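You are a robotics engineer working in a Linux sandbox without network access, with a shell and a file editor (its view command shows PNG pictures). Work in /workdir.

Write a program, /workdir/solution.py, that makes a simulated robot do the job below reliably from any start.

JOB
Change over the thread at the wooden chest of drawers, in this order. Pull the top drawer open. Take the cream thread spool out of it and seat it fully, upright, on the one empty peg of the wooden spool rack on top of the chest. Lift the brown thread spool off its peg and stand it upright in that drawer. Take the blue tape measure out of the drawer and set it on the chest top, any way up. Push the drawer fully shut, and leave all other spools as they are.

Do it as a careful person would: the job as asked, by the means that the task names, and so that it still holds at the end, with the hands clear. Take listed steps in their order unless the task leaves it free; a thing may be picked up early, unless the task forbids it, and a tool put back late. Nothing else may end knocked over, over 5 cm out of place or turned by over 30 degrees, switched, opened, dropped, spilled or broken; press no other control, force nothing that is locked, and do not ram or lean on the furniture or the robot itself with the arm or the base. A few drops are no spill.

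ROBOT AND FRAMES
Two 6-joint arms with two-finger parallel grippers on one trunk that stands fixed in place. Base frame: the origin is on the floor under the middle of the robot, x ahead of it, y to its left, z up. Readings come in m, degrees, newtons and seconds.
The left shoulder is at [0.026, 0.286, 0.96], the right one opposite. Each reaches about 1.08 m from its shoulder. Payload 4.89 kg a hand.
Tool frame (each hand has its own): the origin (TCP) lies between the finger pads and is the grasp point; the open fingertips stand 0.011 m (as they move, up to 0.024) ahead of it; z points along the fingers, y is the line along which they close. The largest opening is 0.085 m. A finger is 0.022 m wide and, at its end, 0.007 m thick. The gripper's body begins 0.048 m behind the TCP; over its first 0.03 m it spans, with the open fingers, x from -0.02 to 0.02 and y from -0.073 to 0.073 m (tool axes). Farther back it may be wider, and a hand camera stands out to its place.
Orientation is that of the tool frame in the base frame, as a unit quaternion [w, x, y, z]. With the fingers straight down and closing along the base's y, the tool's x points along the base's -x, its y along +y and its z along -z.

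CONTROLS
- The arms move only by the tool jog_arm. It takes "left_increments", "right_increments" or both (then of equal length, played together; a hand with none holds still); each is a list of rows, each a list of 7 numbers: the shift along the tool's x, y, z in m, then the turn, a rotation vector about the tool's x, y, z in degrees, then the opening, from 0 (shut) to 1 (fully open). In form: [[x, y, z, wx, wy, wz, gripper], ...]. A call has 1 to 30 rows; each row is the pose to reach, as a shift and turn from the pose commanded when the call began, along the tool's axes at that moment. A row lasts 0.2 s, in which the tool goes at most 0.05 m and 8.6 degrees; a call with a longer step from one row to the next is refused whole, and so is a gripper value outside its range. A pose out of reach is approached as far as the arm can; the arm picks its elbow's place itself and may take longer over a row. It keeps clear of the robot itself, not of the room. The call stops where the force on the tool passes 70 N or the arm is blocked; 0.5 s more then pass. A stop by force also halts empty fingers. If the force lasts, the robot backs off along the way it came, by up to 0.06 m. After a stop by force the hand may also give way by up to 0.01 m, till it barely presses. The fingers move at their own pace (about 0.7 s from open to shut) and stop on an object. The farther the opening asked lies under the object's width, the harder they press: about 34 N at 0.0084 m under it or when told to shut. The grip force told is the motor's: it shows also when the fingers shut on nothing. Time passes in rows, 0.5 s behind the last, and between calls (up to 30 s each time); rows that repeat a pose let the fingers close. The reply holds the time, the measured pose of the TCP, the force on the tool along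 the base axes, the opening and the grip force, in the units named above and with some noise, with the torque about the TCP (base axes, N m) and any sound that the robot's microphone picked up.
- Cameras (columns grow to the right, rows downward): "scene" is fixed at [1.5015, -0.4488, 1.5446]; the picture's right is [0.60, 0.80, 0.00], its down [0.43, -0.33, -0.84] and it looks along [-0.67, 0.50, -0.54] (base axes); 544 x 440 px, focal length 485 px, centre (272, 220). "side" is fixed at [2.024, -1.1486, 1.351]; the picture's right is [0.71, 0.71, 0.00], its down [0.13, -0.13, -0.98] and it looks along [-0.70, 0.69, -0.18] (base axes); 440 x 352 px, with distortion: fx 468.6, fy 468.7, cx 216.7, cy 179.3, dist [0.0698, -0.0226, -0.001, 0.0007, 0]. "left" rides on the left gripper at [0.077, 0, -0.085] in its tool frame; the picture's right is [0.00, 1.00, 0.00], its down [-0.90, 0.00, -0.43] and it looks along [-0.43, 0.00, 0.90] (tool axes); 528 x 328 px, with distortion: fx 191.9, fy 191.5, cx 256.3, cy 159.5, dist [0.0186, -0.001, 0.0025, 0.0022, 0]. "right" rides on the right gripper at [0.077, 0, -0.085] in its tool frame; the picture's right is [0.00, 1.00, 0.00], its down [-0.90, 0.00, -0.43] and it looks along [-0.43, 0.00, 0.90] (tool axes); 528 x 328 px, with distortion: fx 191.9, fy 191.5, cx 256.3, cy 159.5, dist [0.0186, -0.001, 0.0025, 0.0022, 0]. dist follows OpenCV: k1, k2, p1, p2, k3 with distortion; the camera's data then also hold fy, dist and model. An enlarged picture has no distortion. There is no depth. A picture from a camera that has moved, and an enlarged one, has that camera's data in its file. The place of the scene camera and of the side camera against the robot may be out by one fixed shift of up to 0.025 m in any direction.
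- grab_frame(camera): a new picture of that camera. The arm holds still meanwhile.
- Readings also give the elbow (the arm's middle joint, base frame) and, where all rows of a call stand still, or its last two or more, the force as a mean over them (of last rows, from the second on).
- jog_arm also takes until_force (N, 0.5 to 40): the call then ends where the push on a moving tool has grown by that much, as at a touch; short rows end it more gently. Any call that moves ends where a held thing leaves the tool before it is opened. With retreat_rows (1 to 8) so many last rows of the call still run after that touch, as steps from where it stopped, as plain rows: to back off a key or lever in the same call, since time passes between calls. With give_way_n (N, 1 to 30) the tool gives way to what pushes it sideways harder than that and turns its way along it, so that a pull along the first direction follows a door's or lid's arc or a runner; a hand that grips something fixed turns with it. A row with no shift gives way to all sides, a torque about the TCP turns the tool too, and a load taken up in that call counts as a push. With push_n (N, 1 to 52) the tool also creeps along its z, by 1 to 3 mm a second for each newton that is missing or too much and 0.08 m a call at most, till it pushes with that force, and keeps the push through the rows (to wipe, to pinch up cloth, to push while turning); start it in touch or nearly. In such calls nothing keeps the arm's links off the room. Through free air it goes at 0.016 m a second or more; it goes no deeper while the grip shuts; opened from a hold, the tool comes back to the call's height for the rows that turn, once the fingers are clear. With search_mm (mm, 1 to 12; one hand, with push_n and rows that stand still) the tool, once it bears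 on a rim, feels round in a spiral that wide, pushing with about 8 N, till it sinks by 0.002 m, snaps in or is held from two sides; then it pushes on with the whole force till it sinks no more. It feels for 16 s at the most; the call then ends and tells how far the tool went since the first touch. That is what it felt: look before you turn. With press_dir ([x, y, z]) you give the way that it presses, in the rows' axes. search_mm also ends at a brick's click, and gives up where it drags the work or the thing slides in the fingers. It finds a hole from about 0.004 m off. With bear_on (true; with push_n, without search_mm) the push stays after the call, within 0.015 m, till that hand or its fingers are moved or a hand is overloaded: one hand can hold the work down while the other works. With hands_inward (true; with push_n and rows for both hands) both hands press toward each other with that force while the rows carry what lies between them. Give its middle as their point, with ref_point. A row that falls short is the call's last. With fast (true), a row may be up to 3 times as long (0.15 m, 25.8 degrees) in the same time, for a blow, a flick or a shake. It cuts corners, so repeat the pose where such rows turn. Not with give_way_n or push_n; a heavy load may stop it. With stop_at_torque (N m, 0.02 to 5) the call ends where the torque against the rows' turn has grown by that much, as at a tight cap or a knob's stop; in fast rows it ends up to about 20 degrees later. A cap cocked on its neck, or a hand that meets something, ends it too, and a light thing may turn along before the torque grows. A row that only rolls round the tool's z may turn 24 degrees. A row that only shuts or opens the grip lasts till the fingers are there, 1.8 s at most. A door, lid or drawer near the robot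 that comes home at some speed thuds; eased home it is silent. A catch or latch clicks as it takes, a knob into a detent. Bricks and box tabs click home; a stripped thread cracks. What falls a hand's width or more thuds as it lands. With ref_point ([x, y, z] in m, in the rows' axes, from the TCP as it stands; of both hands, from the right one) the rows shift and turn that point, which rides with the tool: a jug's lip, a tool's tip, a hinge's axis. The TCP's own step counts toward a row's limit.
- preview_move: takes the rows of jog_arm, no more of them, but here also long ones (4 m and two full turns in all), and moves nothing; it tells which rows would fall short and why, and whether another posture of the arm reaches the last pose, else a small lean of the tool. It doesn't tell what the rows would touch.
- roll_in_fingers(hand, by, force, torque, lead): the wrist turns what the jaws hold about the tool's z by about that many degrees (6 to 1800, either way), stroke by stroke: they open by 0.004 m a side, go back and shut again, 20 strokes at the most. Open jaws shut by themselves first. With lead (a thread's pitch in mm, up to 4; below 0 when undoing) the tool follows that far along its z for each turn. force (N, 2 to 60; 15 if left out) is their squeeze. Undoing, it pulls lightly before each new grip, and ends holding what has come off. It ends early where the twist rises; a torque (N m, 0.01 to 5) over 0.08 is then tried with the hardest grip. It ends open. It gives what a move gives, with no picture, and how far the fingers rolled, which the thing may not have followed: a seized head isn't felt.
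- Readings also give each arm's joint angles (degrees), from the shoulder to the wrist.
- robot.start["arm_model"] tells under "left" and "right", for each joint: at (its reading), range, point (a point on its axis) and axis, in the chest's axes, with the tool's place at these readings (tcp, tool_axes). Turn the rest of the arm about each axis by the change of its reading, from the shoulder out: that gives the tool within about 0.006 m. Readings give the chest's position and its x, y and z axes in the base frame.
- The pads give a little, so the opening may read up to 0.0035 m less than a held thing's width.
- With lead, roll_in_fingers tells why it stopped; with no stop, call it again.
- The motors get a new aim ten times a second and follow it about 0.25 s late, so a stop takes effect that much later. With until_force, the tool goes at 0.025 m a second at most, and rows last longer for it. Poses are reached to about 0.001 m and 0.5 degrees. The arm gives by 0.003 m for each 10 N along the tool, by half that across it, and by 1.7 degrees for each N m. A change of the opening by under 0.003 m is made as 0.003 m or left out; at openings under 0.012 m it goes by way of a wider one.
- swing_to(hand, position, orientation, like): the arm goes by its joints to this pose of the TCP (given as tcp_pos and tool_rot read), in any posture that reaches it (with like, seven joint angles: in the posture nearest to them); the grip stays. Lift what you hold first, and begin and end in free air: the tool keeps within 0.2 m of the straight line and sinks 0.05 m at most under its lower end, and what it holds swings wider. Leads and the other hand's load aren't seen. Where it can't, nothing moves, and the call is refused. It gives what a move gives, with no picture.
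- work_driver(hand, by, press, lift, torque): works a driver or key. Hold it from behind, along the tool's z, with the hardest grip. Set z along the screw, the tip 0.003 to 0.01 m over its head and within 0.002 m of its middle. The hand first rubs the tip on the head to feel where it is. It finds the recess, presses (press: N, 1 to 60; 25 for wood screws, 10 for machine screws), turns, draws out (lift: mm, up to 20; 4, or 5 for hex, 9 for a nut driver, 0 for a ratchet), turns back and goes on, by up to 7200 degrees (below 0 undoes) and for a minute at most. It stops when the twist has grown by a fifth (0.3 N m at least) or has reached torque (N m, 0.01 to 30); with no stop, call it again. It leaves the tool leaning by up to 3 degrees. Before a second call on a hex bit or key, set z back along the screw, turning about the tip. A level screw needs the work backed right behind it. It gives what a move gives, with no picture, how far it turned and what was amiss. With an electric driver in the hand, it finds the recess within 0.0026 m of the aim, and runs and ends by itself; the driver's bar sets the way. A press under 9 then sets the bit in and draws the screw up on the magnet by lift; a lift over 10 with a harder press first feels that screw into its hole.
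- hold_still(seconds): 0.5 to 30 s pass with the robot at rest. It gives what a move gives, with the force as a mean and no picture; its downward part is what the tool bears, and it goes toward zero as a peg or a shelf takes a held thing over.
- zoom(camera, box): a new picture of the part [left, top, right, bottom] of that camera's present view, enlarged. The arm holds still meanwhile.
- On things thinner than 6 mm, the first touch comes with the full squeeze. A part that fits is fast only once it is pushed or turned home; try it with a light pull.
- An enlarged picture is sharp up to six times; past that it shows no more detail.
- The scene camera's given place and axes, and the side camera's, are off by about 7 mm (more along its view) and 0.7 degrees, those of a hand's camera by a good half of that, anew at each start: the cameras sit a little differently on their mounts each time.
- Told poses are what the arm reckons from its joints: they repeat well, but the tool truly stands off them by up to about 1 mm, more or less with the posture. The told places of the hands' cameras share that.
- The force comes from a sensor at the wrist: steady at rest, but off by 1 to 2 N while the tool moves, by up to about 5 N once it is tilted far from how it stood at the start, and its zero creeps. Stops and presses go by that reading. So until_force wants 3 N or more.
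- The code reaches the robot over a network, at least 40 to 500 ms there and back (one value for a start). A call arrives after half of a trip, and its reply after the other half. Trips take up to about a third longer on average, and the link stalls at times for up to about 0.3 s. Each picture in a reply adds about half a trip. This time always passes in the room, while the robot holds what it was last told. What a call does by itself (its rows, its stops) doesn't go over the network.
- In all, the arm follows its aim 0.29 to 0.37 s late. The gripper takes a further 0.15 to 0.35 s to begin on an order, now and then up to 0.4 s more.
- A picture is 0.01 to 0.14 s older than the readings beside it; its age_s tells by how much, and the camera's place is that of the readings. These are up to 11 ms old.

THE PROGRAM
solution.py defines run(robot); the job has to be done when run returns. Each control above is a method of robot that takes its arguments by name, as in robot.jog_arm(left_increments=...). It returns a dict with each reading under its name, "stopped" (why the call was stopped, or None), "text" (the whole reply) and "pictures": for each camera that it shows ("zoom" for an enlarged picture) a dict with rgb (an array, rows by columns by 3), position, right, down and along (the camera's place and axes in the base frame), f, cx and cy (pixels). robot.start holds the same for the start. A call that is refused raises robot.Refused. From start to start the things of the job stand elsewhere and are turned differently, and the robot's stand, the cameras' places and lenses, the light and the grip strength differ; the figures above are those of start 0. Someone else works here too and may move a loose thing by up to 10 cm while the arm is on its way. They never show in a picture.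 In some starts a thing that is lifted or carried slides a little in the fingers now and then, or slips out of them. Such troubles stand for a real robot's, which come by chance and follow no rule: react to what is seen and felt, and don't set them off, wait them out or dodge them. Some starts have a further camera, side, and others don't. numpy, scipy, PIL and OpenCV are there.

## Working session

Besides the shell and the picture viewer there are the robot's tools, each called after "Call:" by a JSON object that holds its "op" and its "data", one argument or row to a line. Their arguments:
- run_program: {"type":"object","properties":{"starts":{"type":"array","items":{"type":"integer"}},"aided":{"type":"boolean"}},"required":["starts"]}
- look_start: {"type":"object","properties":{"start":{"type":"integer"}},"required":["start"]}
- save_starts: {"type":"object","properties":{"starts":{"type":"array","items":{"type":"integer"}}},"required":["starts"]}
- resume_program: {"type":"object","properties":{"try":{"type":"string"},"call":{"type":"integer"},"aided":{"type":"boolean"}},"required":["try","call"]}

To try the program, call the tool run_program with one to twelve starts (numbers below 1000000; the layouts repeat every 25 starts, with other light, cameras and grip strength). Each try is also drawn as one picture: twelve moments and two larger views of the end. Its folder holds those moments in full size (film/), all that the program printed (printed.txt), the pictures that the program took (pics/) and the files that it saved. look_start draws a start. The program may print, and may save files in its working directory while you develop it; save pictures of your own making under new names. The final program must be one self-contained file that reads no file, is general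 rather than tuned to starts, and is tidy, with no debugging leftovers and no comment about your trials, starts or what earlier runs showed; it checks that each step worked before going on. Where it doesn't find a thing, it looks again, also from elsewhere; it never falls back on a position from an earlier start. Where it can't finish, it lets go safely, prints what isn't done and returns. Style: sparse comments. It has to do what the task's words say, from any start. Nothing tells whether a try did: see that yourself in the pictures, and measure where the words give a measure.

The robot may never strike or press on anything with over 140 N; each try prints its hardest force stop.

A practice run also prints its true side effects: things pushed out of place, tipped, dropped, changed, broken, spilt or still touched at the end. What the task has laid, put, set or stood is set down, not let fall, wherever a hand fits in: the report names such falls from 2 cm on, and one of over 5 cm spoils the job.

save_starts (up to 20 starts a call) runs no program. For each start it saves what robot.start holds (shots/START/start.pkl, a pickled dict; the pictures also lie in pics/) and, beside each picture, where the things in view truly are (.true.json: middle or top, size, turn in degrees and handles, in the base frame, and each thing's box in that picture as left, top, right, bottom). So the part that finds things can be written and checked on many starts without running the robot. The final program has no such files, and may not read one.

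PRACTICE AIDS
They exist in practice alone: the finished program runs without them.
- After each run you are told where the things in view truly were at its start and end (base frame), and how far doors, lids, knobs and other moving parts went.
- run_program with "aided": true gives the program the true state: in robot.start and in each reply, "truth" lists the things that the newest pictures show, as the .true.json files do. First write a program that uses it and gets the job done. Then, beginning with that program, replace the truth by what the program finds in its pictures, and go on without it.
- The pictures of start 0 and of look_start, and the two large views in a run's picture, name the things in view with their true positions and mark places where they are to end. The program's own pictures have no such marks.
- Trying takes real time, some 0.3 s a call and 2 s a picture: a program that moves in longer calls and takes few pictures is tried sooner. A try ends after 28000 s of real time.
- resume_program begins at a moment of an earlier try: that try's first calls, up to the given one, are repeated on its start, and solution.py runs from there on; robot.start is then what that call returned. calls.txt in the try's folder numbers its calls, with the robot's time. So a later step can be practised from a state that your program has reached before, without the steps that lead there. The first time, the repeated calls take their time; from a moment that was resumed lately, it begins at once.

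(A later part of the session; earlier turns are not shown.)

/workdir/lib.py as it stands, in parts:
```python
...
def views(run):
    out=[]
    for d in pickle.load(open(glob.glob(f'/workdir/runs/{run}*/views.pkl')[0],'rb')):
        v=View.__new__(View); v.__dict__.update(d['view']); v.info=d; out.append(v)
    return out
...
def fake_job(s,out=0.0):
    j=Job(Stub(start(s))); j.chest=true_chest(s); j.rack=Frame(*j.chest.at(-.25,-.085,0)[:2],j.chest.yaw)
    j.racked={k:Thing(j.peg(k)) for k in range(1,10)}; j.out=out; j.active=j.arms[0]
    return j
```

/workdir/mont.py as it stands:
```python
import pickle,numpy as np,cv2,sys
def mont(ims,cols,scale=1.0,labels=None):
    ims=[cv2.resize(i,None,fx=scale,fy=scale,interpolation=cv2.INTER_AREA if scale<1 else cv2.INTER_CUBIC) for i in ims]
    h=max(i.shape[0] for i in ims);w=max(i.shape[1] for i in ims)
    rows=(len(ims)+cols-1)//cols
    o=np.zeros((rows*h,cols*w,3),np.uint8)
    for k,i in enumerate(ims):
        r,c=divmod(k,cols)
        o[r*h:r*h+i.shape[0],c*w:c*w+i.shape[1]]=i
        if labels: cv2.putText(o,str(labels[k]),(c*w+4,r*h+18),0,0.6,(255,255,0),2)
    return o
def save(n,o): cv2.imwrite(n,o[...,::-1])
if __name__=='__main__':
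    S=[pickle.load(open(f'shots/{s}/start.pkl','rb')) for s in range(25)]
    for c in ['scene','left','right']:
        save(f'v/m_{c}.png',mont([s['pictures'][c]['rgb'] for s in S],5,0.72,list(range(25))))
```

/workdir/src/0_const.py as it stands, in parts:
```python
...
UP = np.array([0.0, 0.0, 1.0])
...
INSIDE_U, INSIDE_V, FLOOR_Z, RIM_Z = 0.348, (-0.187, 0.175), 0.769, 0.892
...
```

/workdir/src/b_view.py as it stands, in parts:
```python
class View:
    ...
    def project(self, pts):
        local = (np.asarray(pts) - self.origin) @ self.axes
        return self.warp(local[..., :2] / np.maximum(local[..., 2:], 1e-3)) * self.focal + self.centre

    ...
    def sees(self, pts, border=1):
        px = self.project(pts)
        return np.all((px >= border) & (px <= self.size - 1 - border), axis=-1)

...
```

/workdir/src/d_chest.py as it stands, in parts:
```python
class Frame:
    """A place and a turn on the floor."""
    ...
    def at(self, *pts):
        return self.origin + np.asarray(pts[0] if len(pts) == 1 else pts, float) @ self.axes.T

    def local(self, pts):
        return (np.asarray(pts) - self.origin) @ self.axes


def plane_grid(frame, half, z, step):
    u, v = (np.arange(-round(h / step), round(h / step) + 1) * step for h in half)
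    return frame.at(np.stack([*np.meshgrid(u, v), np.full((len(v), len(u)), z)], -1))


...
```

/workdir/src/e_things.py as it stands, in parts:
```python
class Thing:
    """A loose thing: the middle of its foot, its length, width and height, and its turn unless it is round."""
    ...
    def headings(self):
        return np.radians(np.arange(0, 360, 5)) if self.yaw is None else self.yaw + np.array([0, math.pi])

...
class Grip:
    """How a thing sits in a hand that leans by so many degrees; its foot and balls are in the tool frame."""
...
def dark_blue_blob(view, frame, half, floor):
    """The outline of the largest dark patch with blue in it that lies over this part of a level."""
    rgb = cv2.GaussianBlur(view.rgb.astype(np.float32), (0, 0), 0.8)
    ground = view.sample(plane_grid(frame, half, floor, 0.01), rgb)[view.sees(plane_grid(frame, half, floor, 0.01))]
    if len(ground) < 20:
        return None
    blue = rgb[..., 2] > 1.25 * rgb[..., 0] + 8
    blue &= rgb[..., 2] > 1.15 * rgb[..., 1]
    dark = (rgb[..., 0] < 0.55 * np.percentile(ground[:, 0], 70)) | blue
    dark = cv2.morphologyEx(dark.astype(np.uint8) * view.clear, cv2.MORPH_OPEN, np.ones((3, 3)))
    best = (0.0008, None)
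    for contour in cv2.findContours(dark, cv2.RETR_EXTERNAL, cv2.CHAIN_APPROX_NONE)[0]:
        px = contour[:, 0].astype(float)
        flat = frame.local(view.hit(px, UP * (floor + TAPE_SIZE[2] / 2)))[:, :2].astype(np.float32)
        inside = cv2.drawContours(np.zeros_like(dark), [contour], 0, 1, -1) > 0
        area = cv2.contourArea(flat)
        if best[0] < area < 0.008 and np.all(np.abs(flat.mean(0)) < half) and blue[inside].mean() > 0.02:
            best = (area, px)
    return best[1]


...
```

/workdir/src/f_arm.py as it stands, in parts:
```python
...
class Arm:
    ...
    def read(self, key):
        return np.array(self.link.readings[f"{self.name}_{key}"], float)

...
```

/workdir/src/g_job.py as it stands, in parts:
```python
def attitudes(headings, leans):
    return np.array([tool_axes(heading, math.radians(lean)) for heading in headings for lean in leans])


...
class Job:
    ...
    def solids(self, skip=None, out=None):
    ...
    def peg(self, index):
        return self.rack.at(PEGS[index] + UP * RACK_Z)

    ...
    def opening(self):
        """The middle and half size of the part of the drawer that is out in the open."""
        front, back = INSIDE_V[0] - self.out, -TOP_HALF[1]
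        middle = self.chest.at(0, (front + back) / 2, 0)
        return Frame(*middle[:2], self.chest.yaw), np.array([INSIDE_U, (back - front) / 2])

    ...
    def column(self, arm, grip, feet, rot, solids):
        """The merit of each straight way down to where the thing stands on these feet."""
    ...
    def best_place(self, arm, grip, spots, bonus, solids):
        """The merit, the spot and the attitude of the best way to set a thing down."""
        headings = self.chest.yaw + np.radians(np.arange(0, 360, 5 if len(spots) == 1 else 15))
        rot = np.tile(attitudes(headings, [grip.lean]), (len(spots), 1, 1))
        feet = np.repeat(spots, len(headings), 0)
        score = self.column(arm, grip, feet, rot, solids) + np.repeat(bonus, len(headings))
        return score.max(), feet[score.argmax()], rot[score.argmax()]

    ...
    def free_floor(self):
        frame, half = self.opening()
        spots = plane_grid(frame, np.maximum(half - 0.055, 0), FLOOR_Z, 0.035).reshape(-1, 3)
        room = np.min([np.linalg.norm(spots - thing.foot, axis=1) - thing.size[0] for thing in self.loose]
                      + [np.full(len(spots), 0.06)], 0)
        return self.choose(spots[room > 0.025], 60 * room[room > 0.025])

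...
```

Call:
{"op": "run_program", "data": {
  "starts": [1,0,5],
  "aided": true
}}

```text
start 1: the program ran to its end; ended at 197 s after 105 calls; force stops 0; side effects: none; picture: runs/010_start1/film.png
truly, at the start (base frame, m): top notions chest drawer middle [0.797, 0.051, 0.81], slid to 0.0 (shut 0.0, open 0.343); free peg top [0.904, 0.33, 0.962], turned -135.0 degrees; thread spool middle [1.019, 0.151, 0.989], turned -135.0 degrees; notions chest top top [0.845, 0.004, 0.95], turned -135.0 degrees; measuring jug middle [0.704, -0.138, 1.022], turned -135.0 degrees; fabric offcut middle [0.847, 0.012, 0.951], its own corners [[1.019, -0.011, 0.95], [0.847, 0.175, 0.952], [0.692, 0.04, 0.951], [0.864, -0.145, 0.955]], 100% lying open
truly, at the end (base frame, m): top notions chest drawer middle [0.56, 0.288, 0.81], slid to 0.3352 (shut 0.0, open 0.343); thread spool middle [0.905, 0.332, 0.989], turned 165.0 degrees; free peg top [0.905, 0.331, 0.962], turned -135.0 degrees; thread spool middle [0.677, 0.269, 0.796], turned 115.0 degrees; top notions chest drawer inside top [0.604, 0.245, 0.769], turned -135.0 degrees; tape measure middle [0.689, 0.472, 0.803], turned -138.0 degrees; notions chest top top [0.845, 0.004, 0.95], turned -135.0 degrees; measuring jug middle [0.704, -0.138, 1.022], turned -135.0 degrees; silk reel middle [0.427, 0.139, 0.791], turned 135.0 degrees; fabric offcut middle [0.847, 0.012, 0.951], its own corners [[1.019, -0.011, 0.95], [0.847, 0.175, 0.952], [0.692, 0.04, 0.951], [0.864, -0.145, 0.955]], 100% lying open
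truly, parts that move: top notions chest drawer slides from 0 (shut) to 343 (open) mm: 0 at the start, 0 to 335.2 on the way, 335.2 at the end; second notions chest drawer slides from 0 (shut) to 343 (open) mm: 0 at the start, 0 to 0 on the way, 0 at the end
lay_out_tape: the tape measure was not found
lay_out_tape: the tape measure was not found
lay_out_tape: the tape measure was not found
lay_out_tape: the tape measure was not found
lay_out_tape: the tape measure was not found
Not done: set the tape measure on the top; shut the drawer

start 0: the program ran to its end; ended at 260 s after 110 calls; force stops 0; side effects: none; picture: runs/010_start0/film.png
truly, at the start (base frame, m): top notions chest drawer middle [0.95, 0.228, 0.81], slid to 0.0 (shut 0.0, open 0.343); free peg top [0.677, 0.106, 0.962], turned 0.0 degrees; thread spool middle [0.723, 0.314, 0.989], turned 0.0 degrees; notions chest top top [0.95, 0.295, 0.95], turned 0.0 degrees; thread spool middle [0.677, 0.21, 0.989], turned 0.0 degrees; thread spool middle [0.677, 0.158, 0.989], turned 0.0 degrees; thread spool middle [0.677, 0.262, 0.989], turned 0.0 degrees; thread spool middle [0.677, 0.314, 0.989], turned 0.0 degrees; thread spool middle [0.723, 0.21, 0.989], turned 0.0 degrees; thread spool middle [0.723, 0.158, 0.989], turned 0.0 degrees; thread spool middle [0.723, 0.262, 0.989], turned 0.0 degrees; thread spool middle [0.723, 0.106, 0.989], turned 0.0 degrees; spool rack middle [0.7, 0.21, 0.975], turned 0.0 degrees
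truly, at the end (base frame, m): top notions chest drawer middle [0.95, 0.228, 0.81], slid to 0.0 (shut 0.0, open 0.343); thread spool middle [0.678, 0.105, 0.989], turned -167.0 degrees; free peg top [0.677, 0.106, 0.962], turned 0.0 degrees; thread spool middle [0.672, 0.325, 0.796], turned 111.0 degrees; tape measure middle [0.61, 0.129, 0.983], turned 165.0 degrees; notions chest top top [0.95, 0.295, 0.95], turned 0.0 degrees; thread spool middle [0.677, 0.21, 0.989], turned 0.0 degrees; thread spool middle [0.677, 0.158, 0.989], turned 0.0 degrees; thread spool middle [0.677, 0.262, 0.989], turned 0.0 degrees; thread spool middle [0.677, 0.314, 0.989], turned 0.0 degrees; thread spool middle [0.723, 0.21, 0.989], turned 0.0 degrees; thread spool middle [0.723, 0.158, 0.989], turned 0.0 degrees; thread spool middle [0.723, 0.262, 0.989], turned 0.0 degrees; thread spool middle [0.723, 0.106, 0.989], turned 0.0 degrees; spool rack middle [0.7, 0.21, 0.975], turned 0.0 degrees
truly, parts that move: top notions chest drawer slides from 0 (shut) to 343 (open) mm: 0 at the start, 0 to 338.1 on the way, 0 at the end; second notions chest drawer slides from 0 (shut) to 343 (open) mm: 0 at the start, 0 to 0 on the way, 0 at the end
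Done.

start 5: the program ran to its end; ended at 163 s after 60 calls; force stops 0; side effects: none; picture: runs/010_start5/film.png
truly, at the start (base frame, m): top notions chest drawer middle [1.0, 0.228, 0.81], slid to 0.0 (shut 0.0, open 0.343); free peg top [0.727, 0.106, 0.962], turned 0.0 degrees; thread spool middle [0.773, 0.314, 0.989], turned 0.0 degrees; notions chest top top [1.0, 0.295, 0.95], turned 0.0 degrees; thread spool middle [0.727, 0.262, 0.989], turned 0.0 degrees; thread spool middle [0.727, 0.314, 0.989], turned 0.0 degrees; thread spool middle [0.727, 0.21, 0.989], turned 0.0 degrees; thread spool middle [0.727, 0.158, 0.989], turned 0.0 degrees; thread spool middle [0.773, 0.262, 0.989], turned 0.0 degrees; thread spool middle [0.773, 0.21, 0.989], turned 0.0 degrees; spool rack middle [0.75, 0.21, 0.975], turned 0.0 degrees; thread spool middle [0.773, 0.158, 0.989], turned 0.0 degrees; thread spool middle [0.773, 0.106, 0.989], turned 0.0 degrees
truly, at the end (base frame, m): top notions chest drawer middle [1.0, -0.111, 0.81], slid to 0.3385 (shut 0.0, open 0.343); thread spool middle [0.728, 0.108, 0.989], turned -47.0 degrees; free peg top [0.728, 0.107, 0.962], turned 0.0 degrees; thread spool middle [0.773, 0.315, 0.989], turned 0.0 degrees; top notions chest drawer inside top [1.0, -0.05, 0.769], turned 0.0 degrees; tape measure middle [0.723, -0.09, 0.803], turned -15.0 degrees; notions chest top top [1.0, 0.295, 0.95], turned 0.0 degrees; thread spool middle [0.727, 0.263, 0.989], turned 0.0 degrees; thread spool middle [0.727, 0.315, 0.989], turned 0.0 degrees; thread spool middle [0.728, 0.211, 0.989], turned 0.0 degrees; thread spool middle [0.728, 0.159, 0.989], turned 0.0 degrees; thread spool middle [0.774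, 0.263, 0.989], turned 0.0 degrees; thread spool middle [0.774, 0.211, 0.989], turned 0.0 degrees; spool rack middle [0.751, 0.211, 0.975], turned 0.0 degrees; thread spool middle [0.774, 0.159, 0.989], turned 0.0 degrees; thread spool middle [0.774, 0.107, 0.989], turned 0.0 degrees
truly, parts that move: top notions chest drawer slides from 0 (shut) to 343 (open) mm: 0 at the start, 0 to 338.5 on the way, 338.5 at the end; second notions chest drawer slides from 0 (shut) to 343 (open) mm: 0 at the start, 0 to 0 on the way, 0 at the end
stow_brown: it is out of the hands' reach
stow_brown: it is out of the hands' reach
stow_brown: it is out of the hands' reach
stow_brown: it is out of the hands' reach
stow_brown: it is out of the hands' reach
Not done: stand the brown spool in the drawer; set the tape measure on the top; shut the drawer
```

```bash
cd /workdir; for d in runs/010_*; do echo $d; tail -1 $d/log.txt | cut -c1-60; done
```

```text
runs/010_start0
[110 260 456]  jog right 19 [ 0.5121 -0.2273  1.1979] [ 0.3 
runs/010_start1
[105 197 382]  jog left 9 [0.4363 0.3509 1.2611] [-0.4  0.2 
runs/010_start5
[60 163 294]  jog right 12 [ 0.5178 -0.2144  1.2037] [ 0.1  
```

```bash
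cd /workdir; cat > lg.sh <<'E'
#!/bin/bash
grep -vE " view | route | jog |vantage|tapefit|^    [0-9]:" runs/$1*/log.txt | cut -c1-${2:-170}
E
chmod +x lg.sh; ./lg.sh 010_start0; grep -E "give_way|until_force': 15" runs/010_start0/log.txt | cut -c1-150; ./lg.sh 010_start1 | head -48;  grep tapefit runs/010_start1/log.txt | head -10
```

```text
[1 0 5] rough F(0.8897,0.3343,357.50) F(0.6568,0.2402,361.29)
[4 11 20] overview F(0.9400,0.2973,360.50) F(0.6969,0.2105,360.38)
[12 31 49] calibrated left [ 0.0003 -0.0009  0.0005  0.0044  0.0022  0.0029] 8.935230507983728e-05
[12 31 49] rack F(0.6997,0.2094,360.07) 
[12 31 50] chest F(0.9497,0.2949,360.20) [80, 181]
[12 31 50] knob [np.float64(-inf), np.float64(-inf), np.float64(-2.8947464596427337), np.float64(-inf)] right -1 (0, 55)
[17 45 67] knob offset -0.0005515527950310218
[22 67 112] slid 0.33969837041680745
[31 83 142] calibrated right [-0.0006  0.0036  0.0067 -0.0011 -0.0007  0.0018] 0.00017663131730547013
[39 91 161] drawer 
    T([ 0.748  -0.0998  0.769 ],h0.0423,c[0.59 0.38 0.28])
    T([ 0.8485 -0.0992  0.769 ],h0.0422,c[0.31 0.26 0.37])
    T([ 0.9485 -0.0988  0.769 ],h0.0423,c[0.57 0.48 0.23])
    T([0.7415 0.0184 0.769 ],h0.0538,c[0.79 0.74 0.61])
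    T([ 1.0482 -0.0981  0.769 ],h0.0428,c[0.15 0.3  0.3 ])
    T([ 1.1482 -0.0976  0.769 ],h0.0427,c[0.53 0.34 0.4 ])
    T([ 0.7938 -0.1647  0.769 ],h0.0670,yaw-20.4)
[39 91 166] plan right -15 [0.0106 0.     0.0446] 269.8048623680177 -9.24952802236837
[43 106 186] again T([0.7415 0.0184 0.769 ],h0.0540,c[0.79 0.74 0.61]) T([0.7452 0.0205 0.769 ],h0.0540)
[46 113 195] gripped 0.0275 [ 0.1 -0.4  0.6] [ 0.0004  0.0002 -0.0002]
[48 116 203] bring [-0.2735 -0.1885  0.962 ] -4.804758243211312
[50 120 212] rack again F(0.6997,0.2094,360.07) F(0.7014,0.2110,360.36) [1 2 3 4]
[54 127 227] lowered [ 0.0004 -0.      0.0036] [-0.4 -0.2  1. ]
[57 130 235] seated T([0.679  0.1068 0.962 ],h0.0540) T([0.6802 0.1059 0.962 ],h0.0540)
[57 130 238] plan right -35 [0.027  0.     0.0505] 219.80486236801772 -13.752247825112013
[59 138 247] again T([0.7225 0.3135 0.962 ],h0.0540,c[0.27 0.18 0.11]) T([0.7248 0.3141 0.962 ],h0.0540)
[62 143 255] gripped 0.0289 [-0.7 -0.3  0.5] [-0.     -0.0006  0.0005]
[64 146 262] bring [-0.28   -0.3058  0.769 ] 1.6793094176270582
[68 157 283] lowered [ 0.     -0.0003  0.0005] [ 0.4 -1.   0.9]
[71 161 290] stowed T([ 0.6707 -0.0119  0.769 ],h0.0540) T([ 0.6714 -0.0108  0.769 ],h0.0540)
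[81 174 313] drawer 
    T([ 0.7498 -0.0987  0.769 ],h0.0467,c[0.59 0.4  0.32])
    T([ 0.849  -0.0983  0.769 ],h0.0469,c[0.32 0.27 0.38])
    T([ 0.9483 -0.0978  0.769 ],h0.0470,c[0.55 0.47 0.17])
    T([ 0.6719 -0.0136  0.769 ],h0.0581,c[0.34 0.25 0.18])
    T([ 1.0475 -0.0974  0.769 ],h0.0469,c[0.15 0.3  0.3 ])
    T([ 1.1466 -0.097   0.769 ],h0.0470,c[0.48 0.3  0.36])
    T([ 0.7937 -0.1619  0.769 ],h0.0670,yaw160.4)
[81 174 315] plan right 20 [-0.0133  0.      0.0366] 340.2133028328537 0.4296766075239855
[85 190 334] again T([ 0.7937 -0.1619  0.769 ],h0.0670,yaw160.4) T([ 0.7948 -0.1619  0.769 ],h0.0670,yaw-23.0)
[88 197 345] gripped 0.032 [-0.9  0.   0.1] [ 0.     -0.0002 -0.0001]
[90 200 352] bring [-0.34  -0.165  0.95 ] 4.954763461976064
[95 215 380] lowered [-0.      0.0001  0.0004] [ 0.2 -0.5 -2.4]
[98 218 386] laid T([0.6102 0.1287 0.95  ],h0.0670,yaw-14.8) T([0.6089 0.1279 0.95  ],h0.0670,yaw-15.5)
[98 218 387] knob [np.float64(-inf), np.float64(-inf), np.float64(-2.5947472434334777), np.float64(-inf)] right -1 (0, 55)
[101 226 398] knob offset -0.002296644295301981
[107 252 444] slid 0.000199998840057706
[20 56 86]  jog right 21 [ 0.7489 -0.0587  0.8301] [-3.4 10.2  0. ] 0.034 {'until_force': 30, 'give_way_n': 10} None
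[21 62 100]  jog right 21 [ 0.7489 -0.177   0.8303] [-9.4 10.6  1.1] 0.034 {'until_force': 30, 'give_way_n': 10} None
[22 67 112]  jog right 21 [ 0.749  -0.2903  0.8305] [-7.3 10.7  1.7] 0.034 {'until_force': 30, 'give_way_n': 10} None
[104 237 416]  jog right 21 [ 0.7488 -0.1849  0.831 ] [-12.5 -15.2   2.4] 0.034 {'until_force': 30, 'give_way_n': 10} None
[105 242 426]  jog right 21 [ 0.749  -0.0688  0.8308] [ -7.6 -14.7   1.5] 0.034 {'until_force': 30, 'give_way_n': 10} None
[106 248 437]  jog right 21 [0.7491 0.041  0.8305] [ -1.8 -13.3   0.5] 0.034 {'until_force': 30, 'give_way_n': 10} None
[107 252 444]  jog right 23 [0.7489 0.0491 0.8309] [ 2.9 -3.4  0.1] 0.034 {'until_force': 15} stopped in row 17 (right hand): the force on the tool ch
[1 0 5] rough F(0.8277,0.0308,225.00) F(0.9398,0.2583,224.97)
[3 8 17] overview F(0.8542,0.0042,225.00) F(0.9636,0.2428,225.15)
[9 18 34] calibrated left [-0.0011  0.0014  0.0007  0.0016  0.0053  0.001 ] 0.0002041995400552387
[9 18 35] rack F(0.9610,0.2418,225.03) 
[9 18 35] chest F(0.8434,0.0041,224.94) [113, 188]
[9 18 35] knob [np.float64(-2.614049702403044), np.float64(-inf), np.float64(-inf), np.float64(-inf)] left -1 (0, 55)
[12 25 44] knob offset -0.0006460587326120215
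[17 48 94] slid 0.339198702017672
[29 64 126] drawer 
    T([0.7085 0.4223 0.769 ],h0.0430,c[0.51 0.29 0.19])
    T([0.6379 0.3517 0.769 ],h0.0433,c[0.32 0.24 0.39])
    T([0.5672 0.2812 0.769 ],h0.0432,c[0.63 0.54 0.28])
    T([0.7078 0.3242 0.769 ],h0.0539,c[0.6  0.56 0.46])
    T([0.4966 0.2108 0.769 ],h0.0441,c[0.19 0.37 0.37])
    T([0.4261 0.1403 0.769 ],h0.0444,c[0.63 0.42 0.48])
[29 64 135] plan left -5 [0.0036 0.     0.0458] 285.0612827450909 -7.64317599173026
[32 80 155] again T([0.7078 0.3242 0.769 ],h0.0540,c[0.6  0.56 0.46]) T([0.7084 0.3248 0.769 ],h0.0540)
[35 86 164] gripped 0.0272 [-0.2 -0.3  0.1] [ 0.0003  0.0002 -0.0005]
[37 89 172] bring [-0.274  -0.1892  0.962 ] -4.5851362268351865
[39 93 181] rack again F(0.9610,0.2418,225.03) F(0.9610,0.2427,224.98) [5 6 2 7 3 8 4 9]
[43 101 204] lowered [-0.      0.0002 -0.0004] [-0.4 -0.5 -0.1]
[46 104 211] seated T([0.9038 0.3325 0.962 ],h0.0540) T([0.9042 0.3335 0.962 ],h0.0540)
[46 104 212] plan left 35 [-0.027   0.      0.0505] 140.06128274509092 -8.823997547272747
[49 114 224] again T([1.0182 0.1522 0.962 ],h0.0540,c[0.33 0.22 0.14]) T([1.0189 0.1523 0.962 ],h0.0540)
[52 119 233] gripped 0.0288 [-0.4 -2.   0.7] [ 0.0002  0.0004 -0.0004]
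[54 121 239] bring [-0.07   -0.3056  0.769 ] 1.2093707224624088
[59 137 265] lowered [-0.0003 -0.0007  0.0003] [ 0.9 -0.5  3.9]
[62 141 273] stowed T([0.6771 0.2699 0.769 ],h0.0540) T([0.6762 0.2692 0.769 ],h0.0540)
[72 154 297] drawer 
    T([0.7089 0.4228 0.769 ],h0.0423,c[0.61 0.35 0.22])
    T([0.638  0.3521 0.769 ],h0.0419,c[0.36 0.31 0.42])
    T([0.5672 0.2814 0.769 ],h0.0422,c[0.62 0.53 0.25])
    T([0.6761 0.27   0.769 ],h0.0532,c[0.34 0.24 0.18])
    T([0.4963 0.2107 0.769 ],h0.0427,c[0.27 0.38 0.39])
    T([0.4254 0.1397 0.769 ],h0.0427,c[0.64 0.41 0.47])
[72 154 297] TROUBLE the tape measure was not found
[80 164 316] drawer 
    T([0.7091 0.423  0.769 ],h0.0422,c[0.61 0.35 0.18])
    T([0.6382 0.3523 0.769 ],h0.0419,c[0.35 0.29 0.41])
    T([0.5673 0.2815 0.769 ],h0.0418,c[0.62 0.54 0.34])
    T([0.6763 0.27   0.769 ],h0.0528,c[0.32 0.23 0.17])
    T([0.4964 0.2107 0.769 ],h0.0423,c[0.26 0.37 0.38])
    T([0.4254 0.1398 0.769 ],h0.0425,c[0.64 0.41 0.47])
[80 164 316] TROUBLE the tape measure was not found
[88 174 338] drawer 
    T([0.7093 0.4234 0.769 ],h0.0416,c[0.58 0.33 0.15])
    T([0.6384 0.3525 0.769 ],h0.0419,c[0.32 0.27 0.4 ])
    T([0.5674 0.2816 0.769 ],h0.0419,c[0.63 0.55 0.3 ])
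[29 64 125] tapefit False [0.6846 0.4702 0.7461] 0.0035605058533770204
[29 64 125] tapefit False [0.6846 0.4698 0.8169] 0.0035677862044385337
[29 64 125] tapefit False [0.6846 0.4702 0.7461] 0.0035605222773706278
[29 64 125] tapefit False [0.685  0.4687 2.3563] 0.012256652765927273
[29 64 125] tapefit True [0.6896 0.474  0.7093] 0.0077950950997951515
[29 64 125] tapefit True [0.6896 0.474  0.7092] 0.00779479770146764
[29 64 125] tapefit True [0.6895 0.4744 0.8601] 0.007831203257838112
[29 64 126] tapefit True [0.6896 0.4741 1.9251] 0.00908114509583429
[72 154 297] tapefit False [0.6873 0.47   0.8486] 0.003055399567629303
[72 154 297] tapefit False [0.6874 0.47   0.8452] 0.003054055705377216
```

View /workdir/runs/010_start0/film.png

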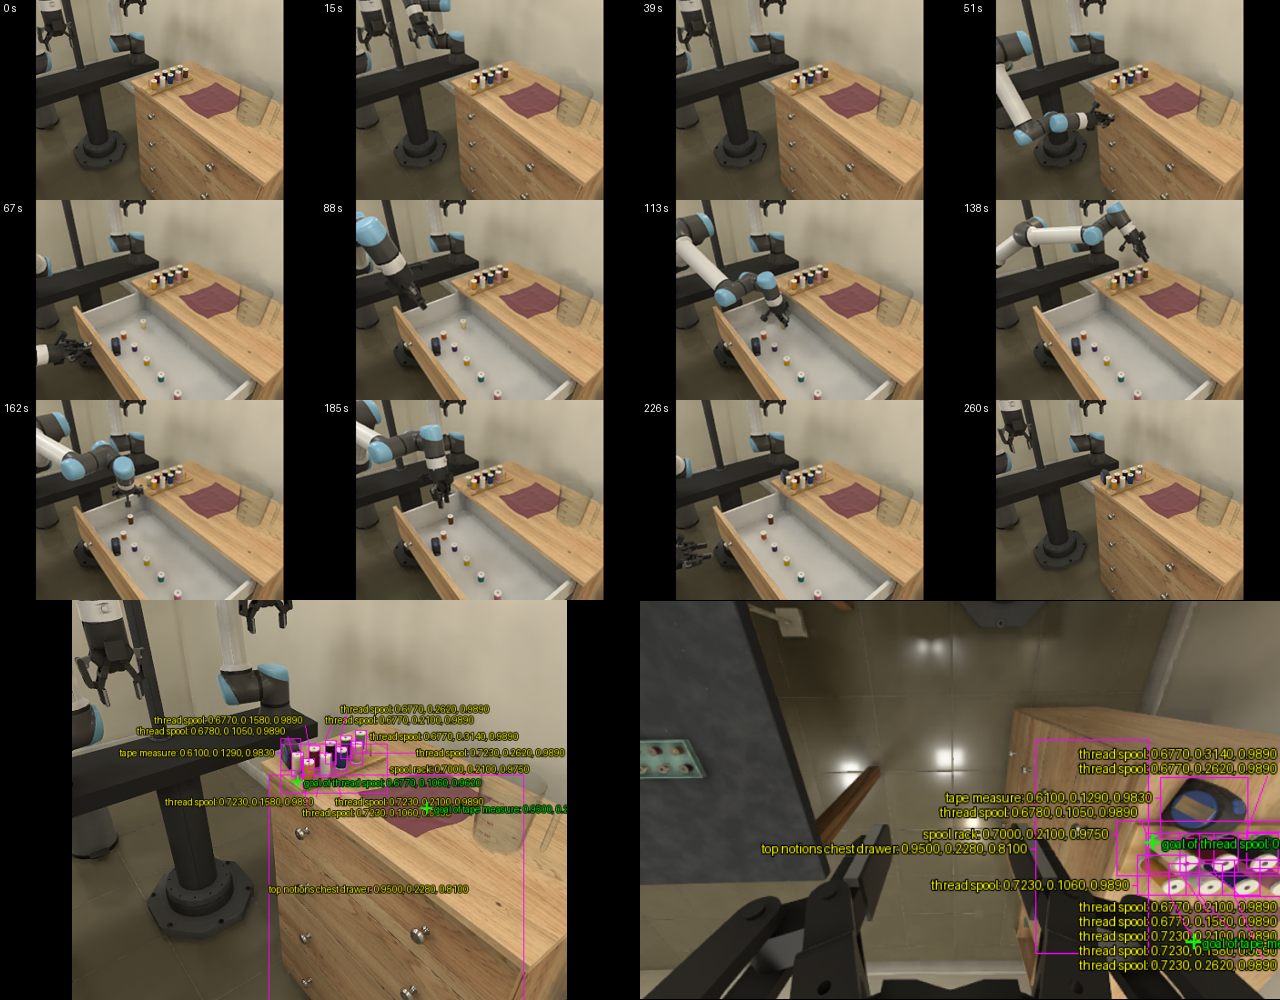

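```bash
cd /workdir; grep -A7 "rack again" runs/010_start0/log.txt | cut -c1-150; ./lg.sh 010_start5 | head -30; cat > t12.py <<'E'
from lib import *
ims=[]
for run in ('010_start0','010_start1','010_start5'):
    for i,v in enumerate(views(run)):
        t=[t for t in (v.info['truth'] or []) if t['name']=='tape measure']
        if not t: continue
        t=t[0]; p=np.array(t['centre']); d=np.linalg.norm(p-v.origin)
        if v.focal[0]/d<950 or not v.sees(p,20) or len(ims)>=24: continue
        c=v.project(p); r=int(v.focal[0]*.06/d); im=v.rgb.copy()
        F=Frame(*p[:2],math.radians(t['yaw']))
        im=cv2.resize(cv2.getRectSubPix(im,(2*r,2*r),(float(c[0]),float(c[1]))),(240,240),interpolation=cv2.INTER_CUBIC)
        q=((v.project(F.at([(0,0,p[2]),(.045,0,p[2])]))-c)*120/r+120).astype(int); cv2.circle(im,q[1].tolist(),3,(255,0,0),-1)
        ims.append(im)
save('v/a.png',mont(ims,8))
E
python3 t12.py
```

```text
[50 120 212] rack again F(0.6997,0.2094,360.07) F(0.7014,0.2110,360.36) [1 2 3 4]
[51 120 213]  view 17 271
[52 121 215]  jog right 3 [0.678  0.1071 1.0597] [-0.4 -0.4  0.1] 0.0269 {} None
[53 123 218]  jog right 5 [0.6785 0.1057 1.0519] [ 0.  -0.1  0. ] 0.0269 {'until_force': 4} None
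[54 127 227]  jog right 21 [0.6786 0.1062 1.0111] [-0.4 -0.2  1. ] 0.0269 {'until_force': 4} stopped in row 18 (right hand): the force on the tool cha
[54 127 227] lowered [ 0.0004 -0.      0.0036] [-0.4 -0.2  1. ]
[55 128 231]  jog right 1 [0.6786 0.1061 1.0111] [-0.4 -0.2  0.3] 0.0391 {} None
[56 130 234]  jog right 7 [0.6755 0.1038 1.0736] [ 0.3 -0.6  0. ] 0.0391 {} None
[1 0 6] rough F(0.9841,0.3058,0.00) F(0.7314,0.2187,0.15)
[4 10 20] overview F(1.0091,0.2933,0.00) F(0.7550,0.2071,-0.02)
[12 29 49] calibrated left [-0.0016  0.0039 -0.006  -0.0044  0.0048 -0.0036] 0.00017234870384505996
[12 29 49] rack F(0.7493,0.2106,0.34) 
[12 29 50] chest F(0.9983,0.2948,0.20) [83, 155]
[12 29 50] knob [np.float64(-inf), np.float64(-inf), np.float64(-2.8947472434334776), np.float64(-inf)] right -1 (0, 55)
[17 44 70] knob offset 0.007917396745932455
[22 66 115] slid 0.34039676195285157
[32 90 157] calibrated right [-0.0049 -0.0026  0.0069 -0.0073 -0.0027 -0.0045] 0.00011158825554247187
[41 103 181] drawer 
    T([ 1.001  -0.1004  0.769 ],h0.0436,c[0.55 0.46 0.16])
    T([ 0.8014 -0.1001  0.769 ],h0.0432,c[0.57 0.39 0.31])
    T([ 0.901  -0.1003  0.769 ],h0.0433,c[0.31 0.26 0.37])
    T([0.7566 0.0027 0.769 ],h0.0546,c[0.72 0.67 0.55])
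    T([ 1.101  -0.1005  0.769 ],h0.0434,c[0.14 0.3  0.3 ])
    T([ 1.201  -0.1007  0.769 ],h0.0434,c[0.49 0.31 0.36])
[41 103 188] plan right -10 [0.0071 0.     0.0454] 269.7955346320021 -8.054091027746088
[45 120 209] again T([0.7566 0.0027 0.769 ],h0.0540,c[0.72 0.67 0.55]) T([0.7563 0.0029 0.769 ],h0.0540)
[48 126 218] gripped 0.0288 [0.4 1.  0.3] [-0.     -0.0003 -0.    ]
[50 129 226] bring [-0.272  -0.1874  0.962 ] -4.266634576845987
[52 133 234] rack again F(0.7493,0.2106,0.34) F(0.7519,0.2107,-0.19) [2 3 4]
[56 141 251] lowered [0.0004 0.0004 0.0001] [-0.2  0.9  1.9]
[59 144 258] seated T([0.7285 0.1068 0.962 ],h0.0540) T([0.7298 0.1067 0.962 ],h0.0540)
[59 144 261] TROUBLE it is out of the hands' reach
[59 144 264] TROUBLE it is out of the hands' reach
[59 144 268] TROUBLE it is out of the hands' reach
[59 144 271] TROUBLE it is out of the hands' reach
[59 144 274] TROUBLE it is out of the hands' reach
```

View /workdir/v/a.png

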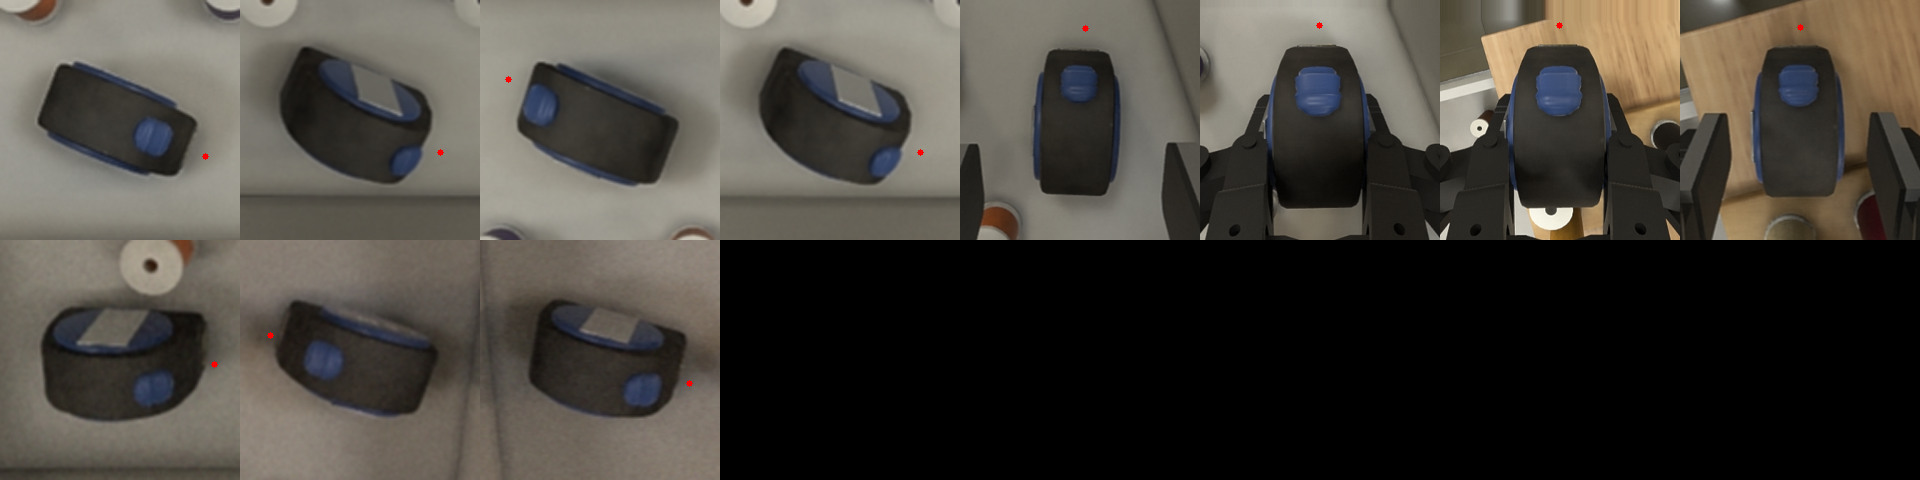

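```bash
cd /workdir; cat > t12.py <<'E'
from lib import *
turn = np.arange(16) * math.pi / 8
ways=np.array([np.cos(turn), np.sin(turn)]); D=[]
for run in ('010_start0','010_start1','010_start5'):
    for i,v in enumerate(views(run)):
        t=[t for t in (v.info['truth'] or []) if t['name']=='tape measure']
        if not t: continue
        t=t[0]; p=np.array(t['centre']); d=np.linalg.norm(p-v.origin)
        if not v.sees(p,30) or (v.info['gap']<.035) or abs(p[2]-.803)>.002 or v.focal[0]<250: continue
        px=dark_blue_blob(v,Frame(*p[:2],0),np.full(2,.1),.769)
        if px is None: print('none',run,i); continue
        ends = px[(px @ ways).argmax(0)]; beyond = np.clip(ends + 3 * ways.T, 0, v.size - 1).astype(int)
        whole = np.all((ends > 1) & (ends < v.size - 2), 1) & (v.clear[beyond[:, 1], beyond[:, 0]] > 0)
        if whole.all(): D.append((v,p,math.radians(t['yaw']),(px@ways).max(0)+.5,d/v.focal[0],run,i))
def shape(r,cx,nx,nh,t1,r2,t2,bx):
    a=np.arange(24)*math.pi/12; c=np.c_[np.cos(a),np.sin(a)]
    prof=np.r_[c*r+(cx,r),[(nx,0),(nx,nh),(bx,0)]]; disc=c*r2+(cx,r)
    return np.concatenate([np.insert(p,1,s*t,1) for p,t in ((prof,t1),(disc,t2)) for s in (-1,1)])
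def res(x):
    S=shape(*x[:8])+UP*.769; sl=x[8:].reshape(-1,2)
    return np.r_[np.concatenate([((v.project(Frame(*(p[:2]+s),y).at(S))@ways).max(0)-r)*k for (v,p,y,r,k,*_),s in zip(D,sl)]),x[8:]*.3]
f=least_squares(res,np.r_[.033,-.003,.035,.02,.0135,.025,.016,-.01,np.zeros(2*len(D))],x_scale=.01,loss='soft_l1',f_scale=.001)
print(f.x[:8]*1000); R=f.fun[:16*len(D)].reshape(-1,16)
for d,r,s in zip(D,R,f.x[8:].reshape(-1,2)): print(d[5:],np.abs(r).mean().round(4),np.abs(r).max().round(4),s)
E
python3 t12.py
cat > t11.py <<'E'
from lib import *
j=fake_job(5,.337); arm=j.arms[0]
for a in j.arms: a.eye_error=np.zeros(6)
j.loose=[Thing(j.chest.at(u,-.057-.337,FLOOR_Z),(.028,.028,.043)) for u in (-.2,-.1,0,.1,.2)]
j.racked[0]=Thing(j.peg(0))
th=j.racked[9]; sol=j.solids(th)
frame,half=j.opening(); spots=plane_grid(frame,half-.035,FLOOR_Z,.025).reshape(-1,3); spots=spots[j.chest.local(spots)[:,0]<-.1]
sp,bo=j.free_floor(); print(j.chest.local(sp)[:,:2].round(2).tolist())
for arm in j.arms:
  for lean in range(-60,70,10):
    g=Grip(th,lean,.007,.012); H=th.headings()
    s=j.column(arm,g,np.tile(th.foot,(72,1)),attitudes(H,[lean]),sol)
    if np.isfinite(s.max()):
        b=j.best_place(arm,g,spots,np.zeros(len(spots)),sol); b2=j.best_place(arm,g,sp,bo,sol)
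        print(arm.name,lean,s.max().round(1),np.degrees(H[s.argmax()]).round(),round(b[0],1),j.chest.local(b[1]),round(b2[0],1))
E
python3 t11.py
```

```text
[ 35.6693   0.8031  36.8568  36.6877  12.1895  30.9879  17.883  -33.5717]
('010_start0', 9) 0.0008 0.0026 [-0.002  -0.0006]
('010_start0', 12) 0.0007 0.0018 [-0.0027  0.0022]
('010_start0', 24) 0.001 0.0044 [-0.0005  0.0019]
('010_start0', 27) 0.0008 0.0019 [-0.0031  0.0017]
('010_start0', 29) 0.0007 0.0023 [-0.0013  0.0022]
('010_start1', 6) 0.0007 0.0016 [-0.0013  0.0003]
('010_start1', 9) 0.0011 0.0035 [-0.0035 -0.001 ]
('010_start1', 21) 0.0006 0.0017 [ 0.0006 -0.0007]
('010_start1', 24) 0.0009 0.0023 [-0.0016  0.0005]
('010_start1', 27) 0.0008 0.0022 [-0.0016  0.0005]
('010_start1', 30) 0.0009 0.0032 [ 0.0002 -0.0011]
('010_start1', 33) 0.0007 0.0033 [-0.     -0.0013]
('010_start1', 36) 0.001 0.0039 [-0.003  -0.0005]
('010_start1', 39) 0.0013 0.0062 [-0.0032 -0.0008]
('010_start1', 42) 0.0007 0.0035 [-0.0003 -0.0016]
('010_start1', 45) 0.0009 0.0038 [-0.0002 -0.0016]
('010_start1', 48) 0.0012 0.0056 [-0.0031 -0.0006]
('010_start5', 9) 0.0091 0.0267 [-0.0056 -0.0027]
('010_start5', 12) 0.0055 0.0176 [-0.0028  0.003 ]
[[-0.28, -0.3], [-0.28, -0.44], [-0.21, -0.3], [-0.28, -0.37], [-0.18, -0.48], [-0.14, -0.3], [-0.07, -0.3], [-0.07, -0.48], [0.0, -0.3], [0.03, -0.48], [0.07, -0.3], [0.14, -0.3], [0.14, -0.48], [0.21, -0.3]]
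left -50 -13.5 185.0 -12.8 [-0.25   -0.2745  0.769 ] -inf
left -40 -8.0 175.0 -4.5 [-0.225  -0.3245  0.769 ] -inf
left -30 -7.2 170.0 -4.2 [-0.2    -0.3495  0.769 ] -inf
left -20 -5.6 320.0 -5.0 [-0.3    -0.3245  0.769 ] -1.9
left -10 -4.5 220.0 -4.1 [-0.3    -0.4245  0.769 ] -2.7
left 0 -4.1 215.0 -3.7 [-0.275  -0.4495  0.769 ] -0.3
left 10 -4.7 40.0 -3.9 [-0.3    -0.3995  0.769 ] -2.7
left 20 -5.5 140.0 -4.0 [-0.3    -0.2995  0.769 ] -1.1
left 30 -7.4 350.0 -4.2 [-0.2    -0.3495  0.769 ] -inf
left 40 -9.6 350.0 -4.5 [-0.225  -0.3245  0.769 ] -inf
```

```bash
cd /workdir; python3 - <<'E'
s=open('src/e_things.py').read()
old=s[s.index("    rgb = cv2.GaussianBlur(view.rgb.astype(np.float32), (0, 0), 0.8)\n    ground"):s.index("    best = (0.0008, None)")]
new='''    rgb = cv2.GaussianBlur(view.rgb.astype(np.float32), (0, 0), 0.8)
    span = int(0.1 * view.focal[0] / max(view.origin[2] - floor, 0.1))
    ground = cv2.morphologyEx(cv2.blur(rgb[..., 0], (5, 5)), cv2.MORPH_CLOSE, np.ones((span, span)))
    blue = (rgb[..., 2] > 1.25 * rgb[..., 0] + 6) & (rgb[..., 2] > 1.15 * rgb[..., 1])
    dark = (rgb[..., 0] < 0.56 * ground) | blue
    dark = cv2.morphologyEx(dark.astype(np.uint8) * view.clear, cv2.MORPH_OPEN, np.ones((3, 3)))
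    DBG.append((rgb[..., 0] / ground, dark))
'''
s=s.replace(old,new)
open('src/e_things.py','w').write(s)
E
cat > t13.py <<'E'
from lib import *
import lib
ims=[]
for run,I in (('010_start0',(9,12,29,31)),('010_start1',(6,9,39)),('010_start5',(8,9,11,12))):
    V=views(run)
    for i in I:
        v=V[i]; t=[t for t in (v.info['truth'] or []) if t['name']=='tape measure']
        if not t: continue
        p=np.array(t[0]['centre']); d=np.linalg.norm(p-v.origin); lib.DBG=[]
        dark_blue_blob(v,Frame(*p[:2],0),np.full(2,.1),p[2]-.034); ratio,dark=lib.DBG[0]
        c=v.project(p); r=int(v.focal[0]*.075/d)
        cut=lambda im: cv2.resize(cv2.getRectSubPix(im,(2*r,2*r),(float(c[0]),float(c[1]))),(160,160),interpolation=cv2.INTER_CUBIC)
        ims.append(np.vstack([cut(v.rgb),cut(cv2.applyColorMap(np.clip(ratio*255,0,255).astype('u1'),cv2.COLORMAP_JET)[...,::-1].copy()),cut(np.dstack([dark*255]*3))]))
save('v/a.png',mont(ims,11))
E
python3 t13.py
```

```text
(no output)
```

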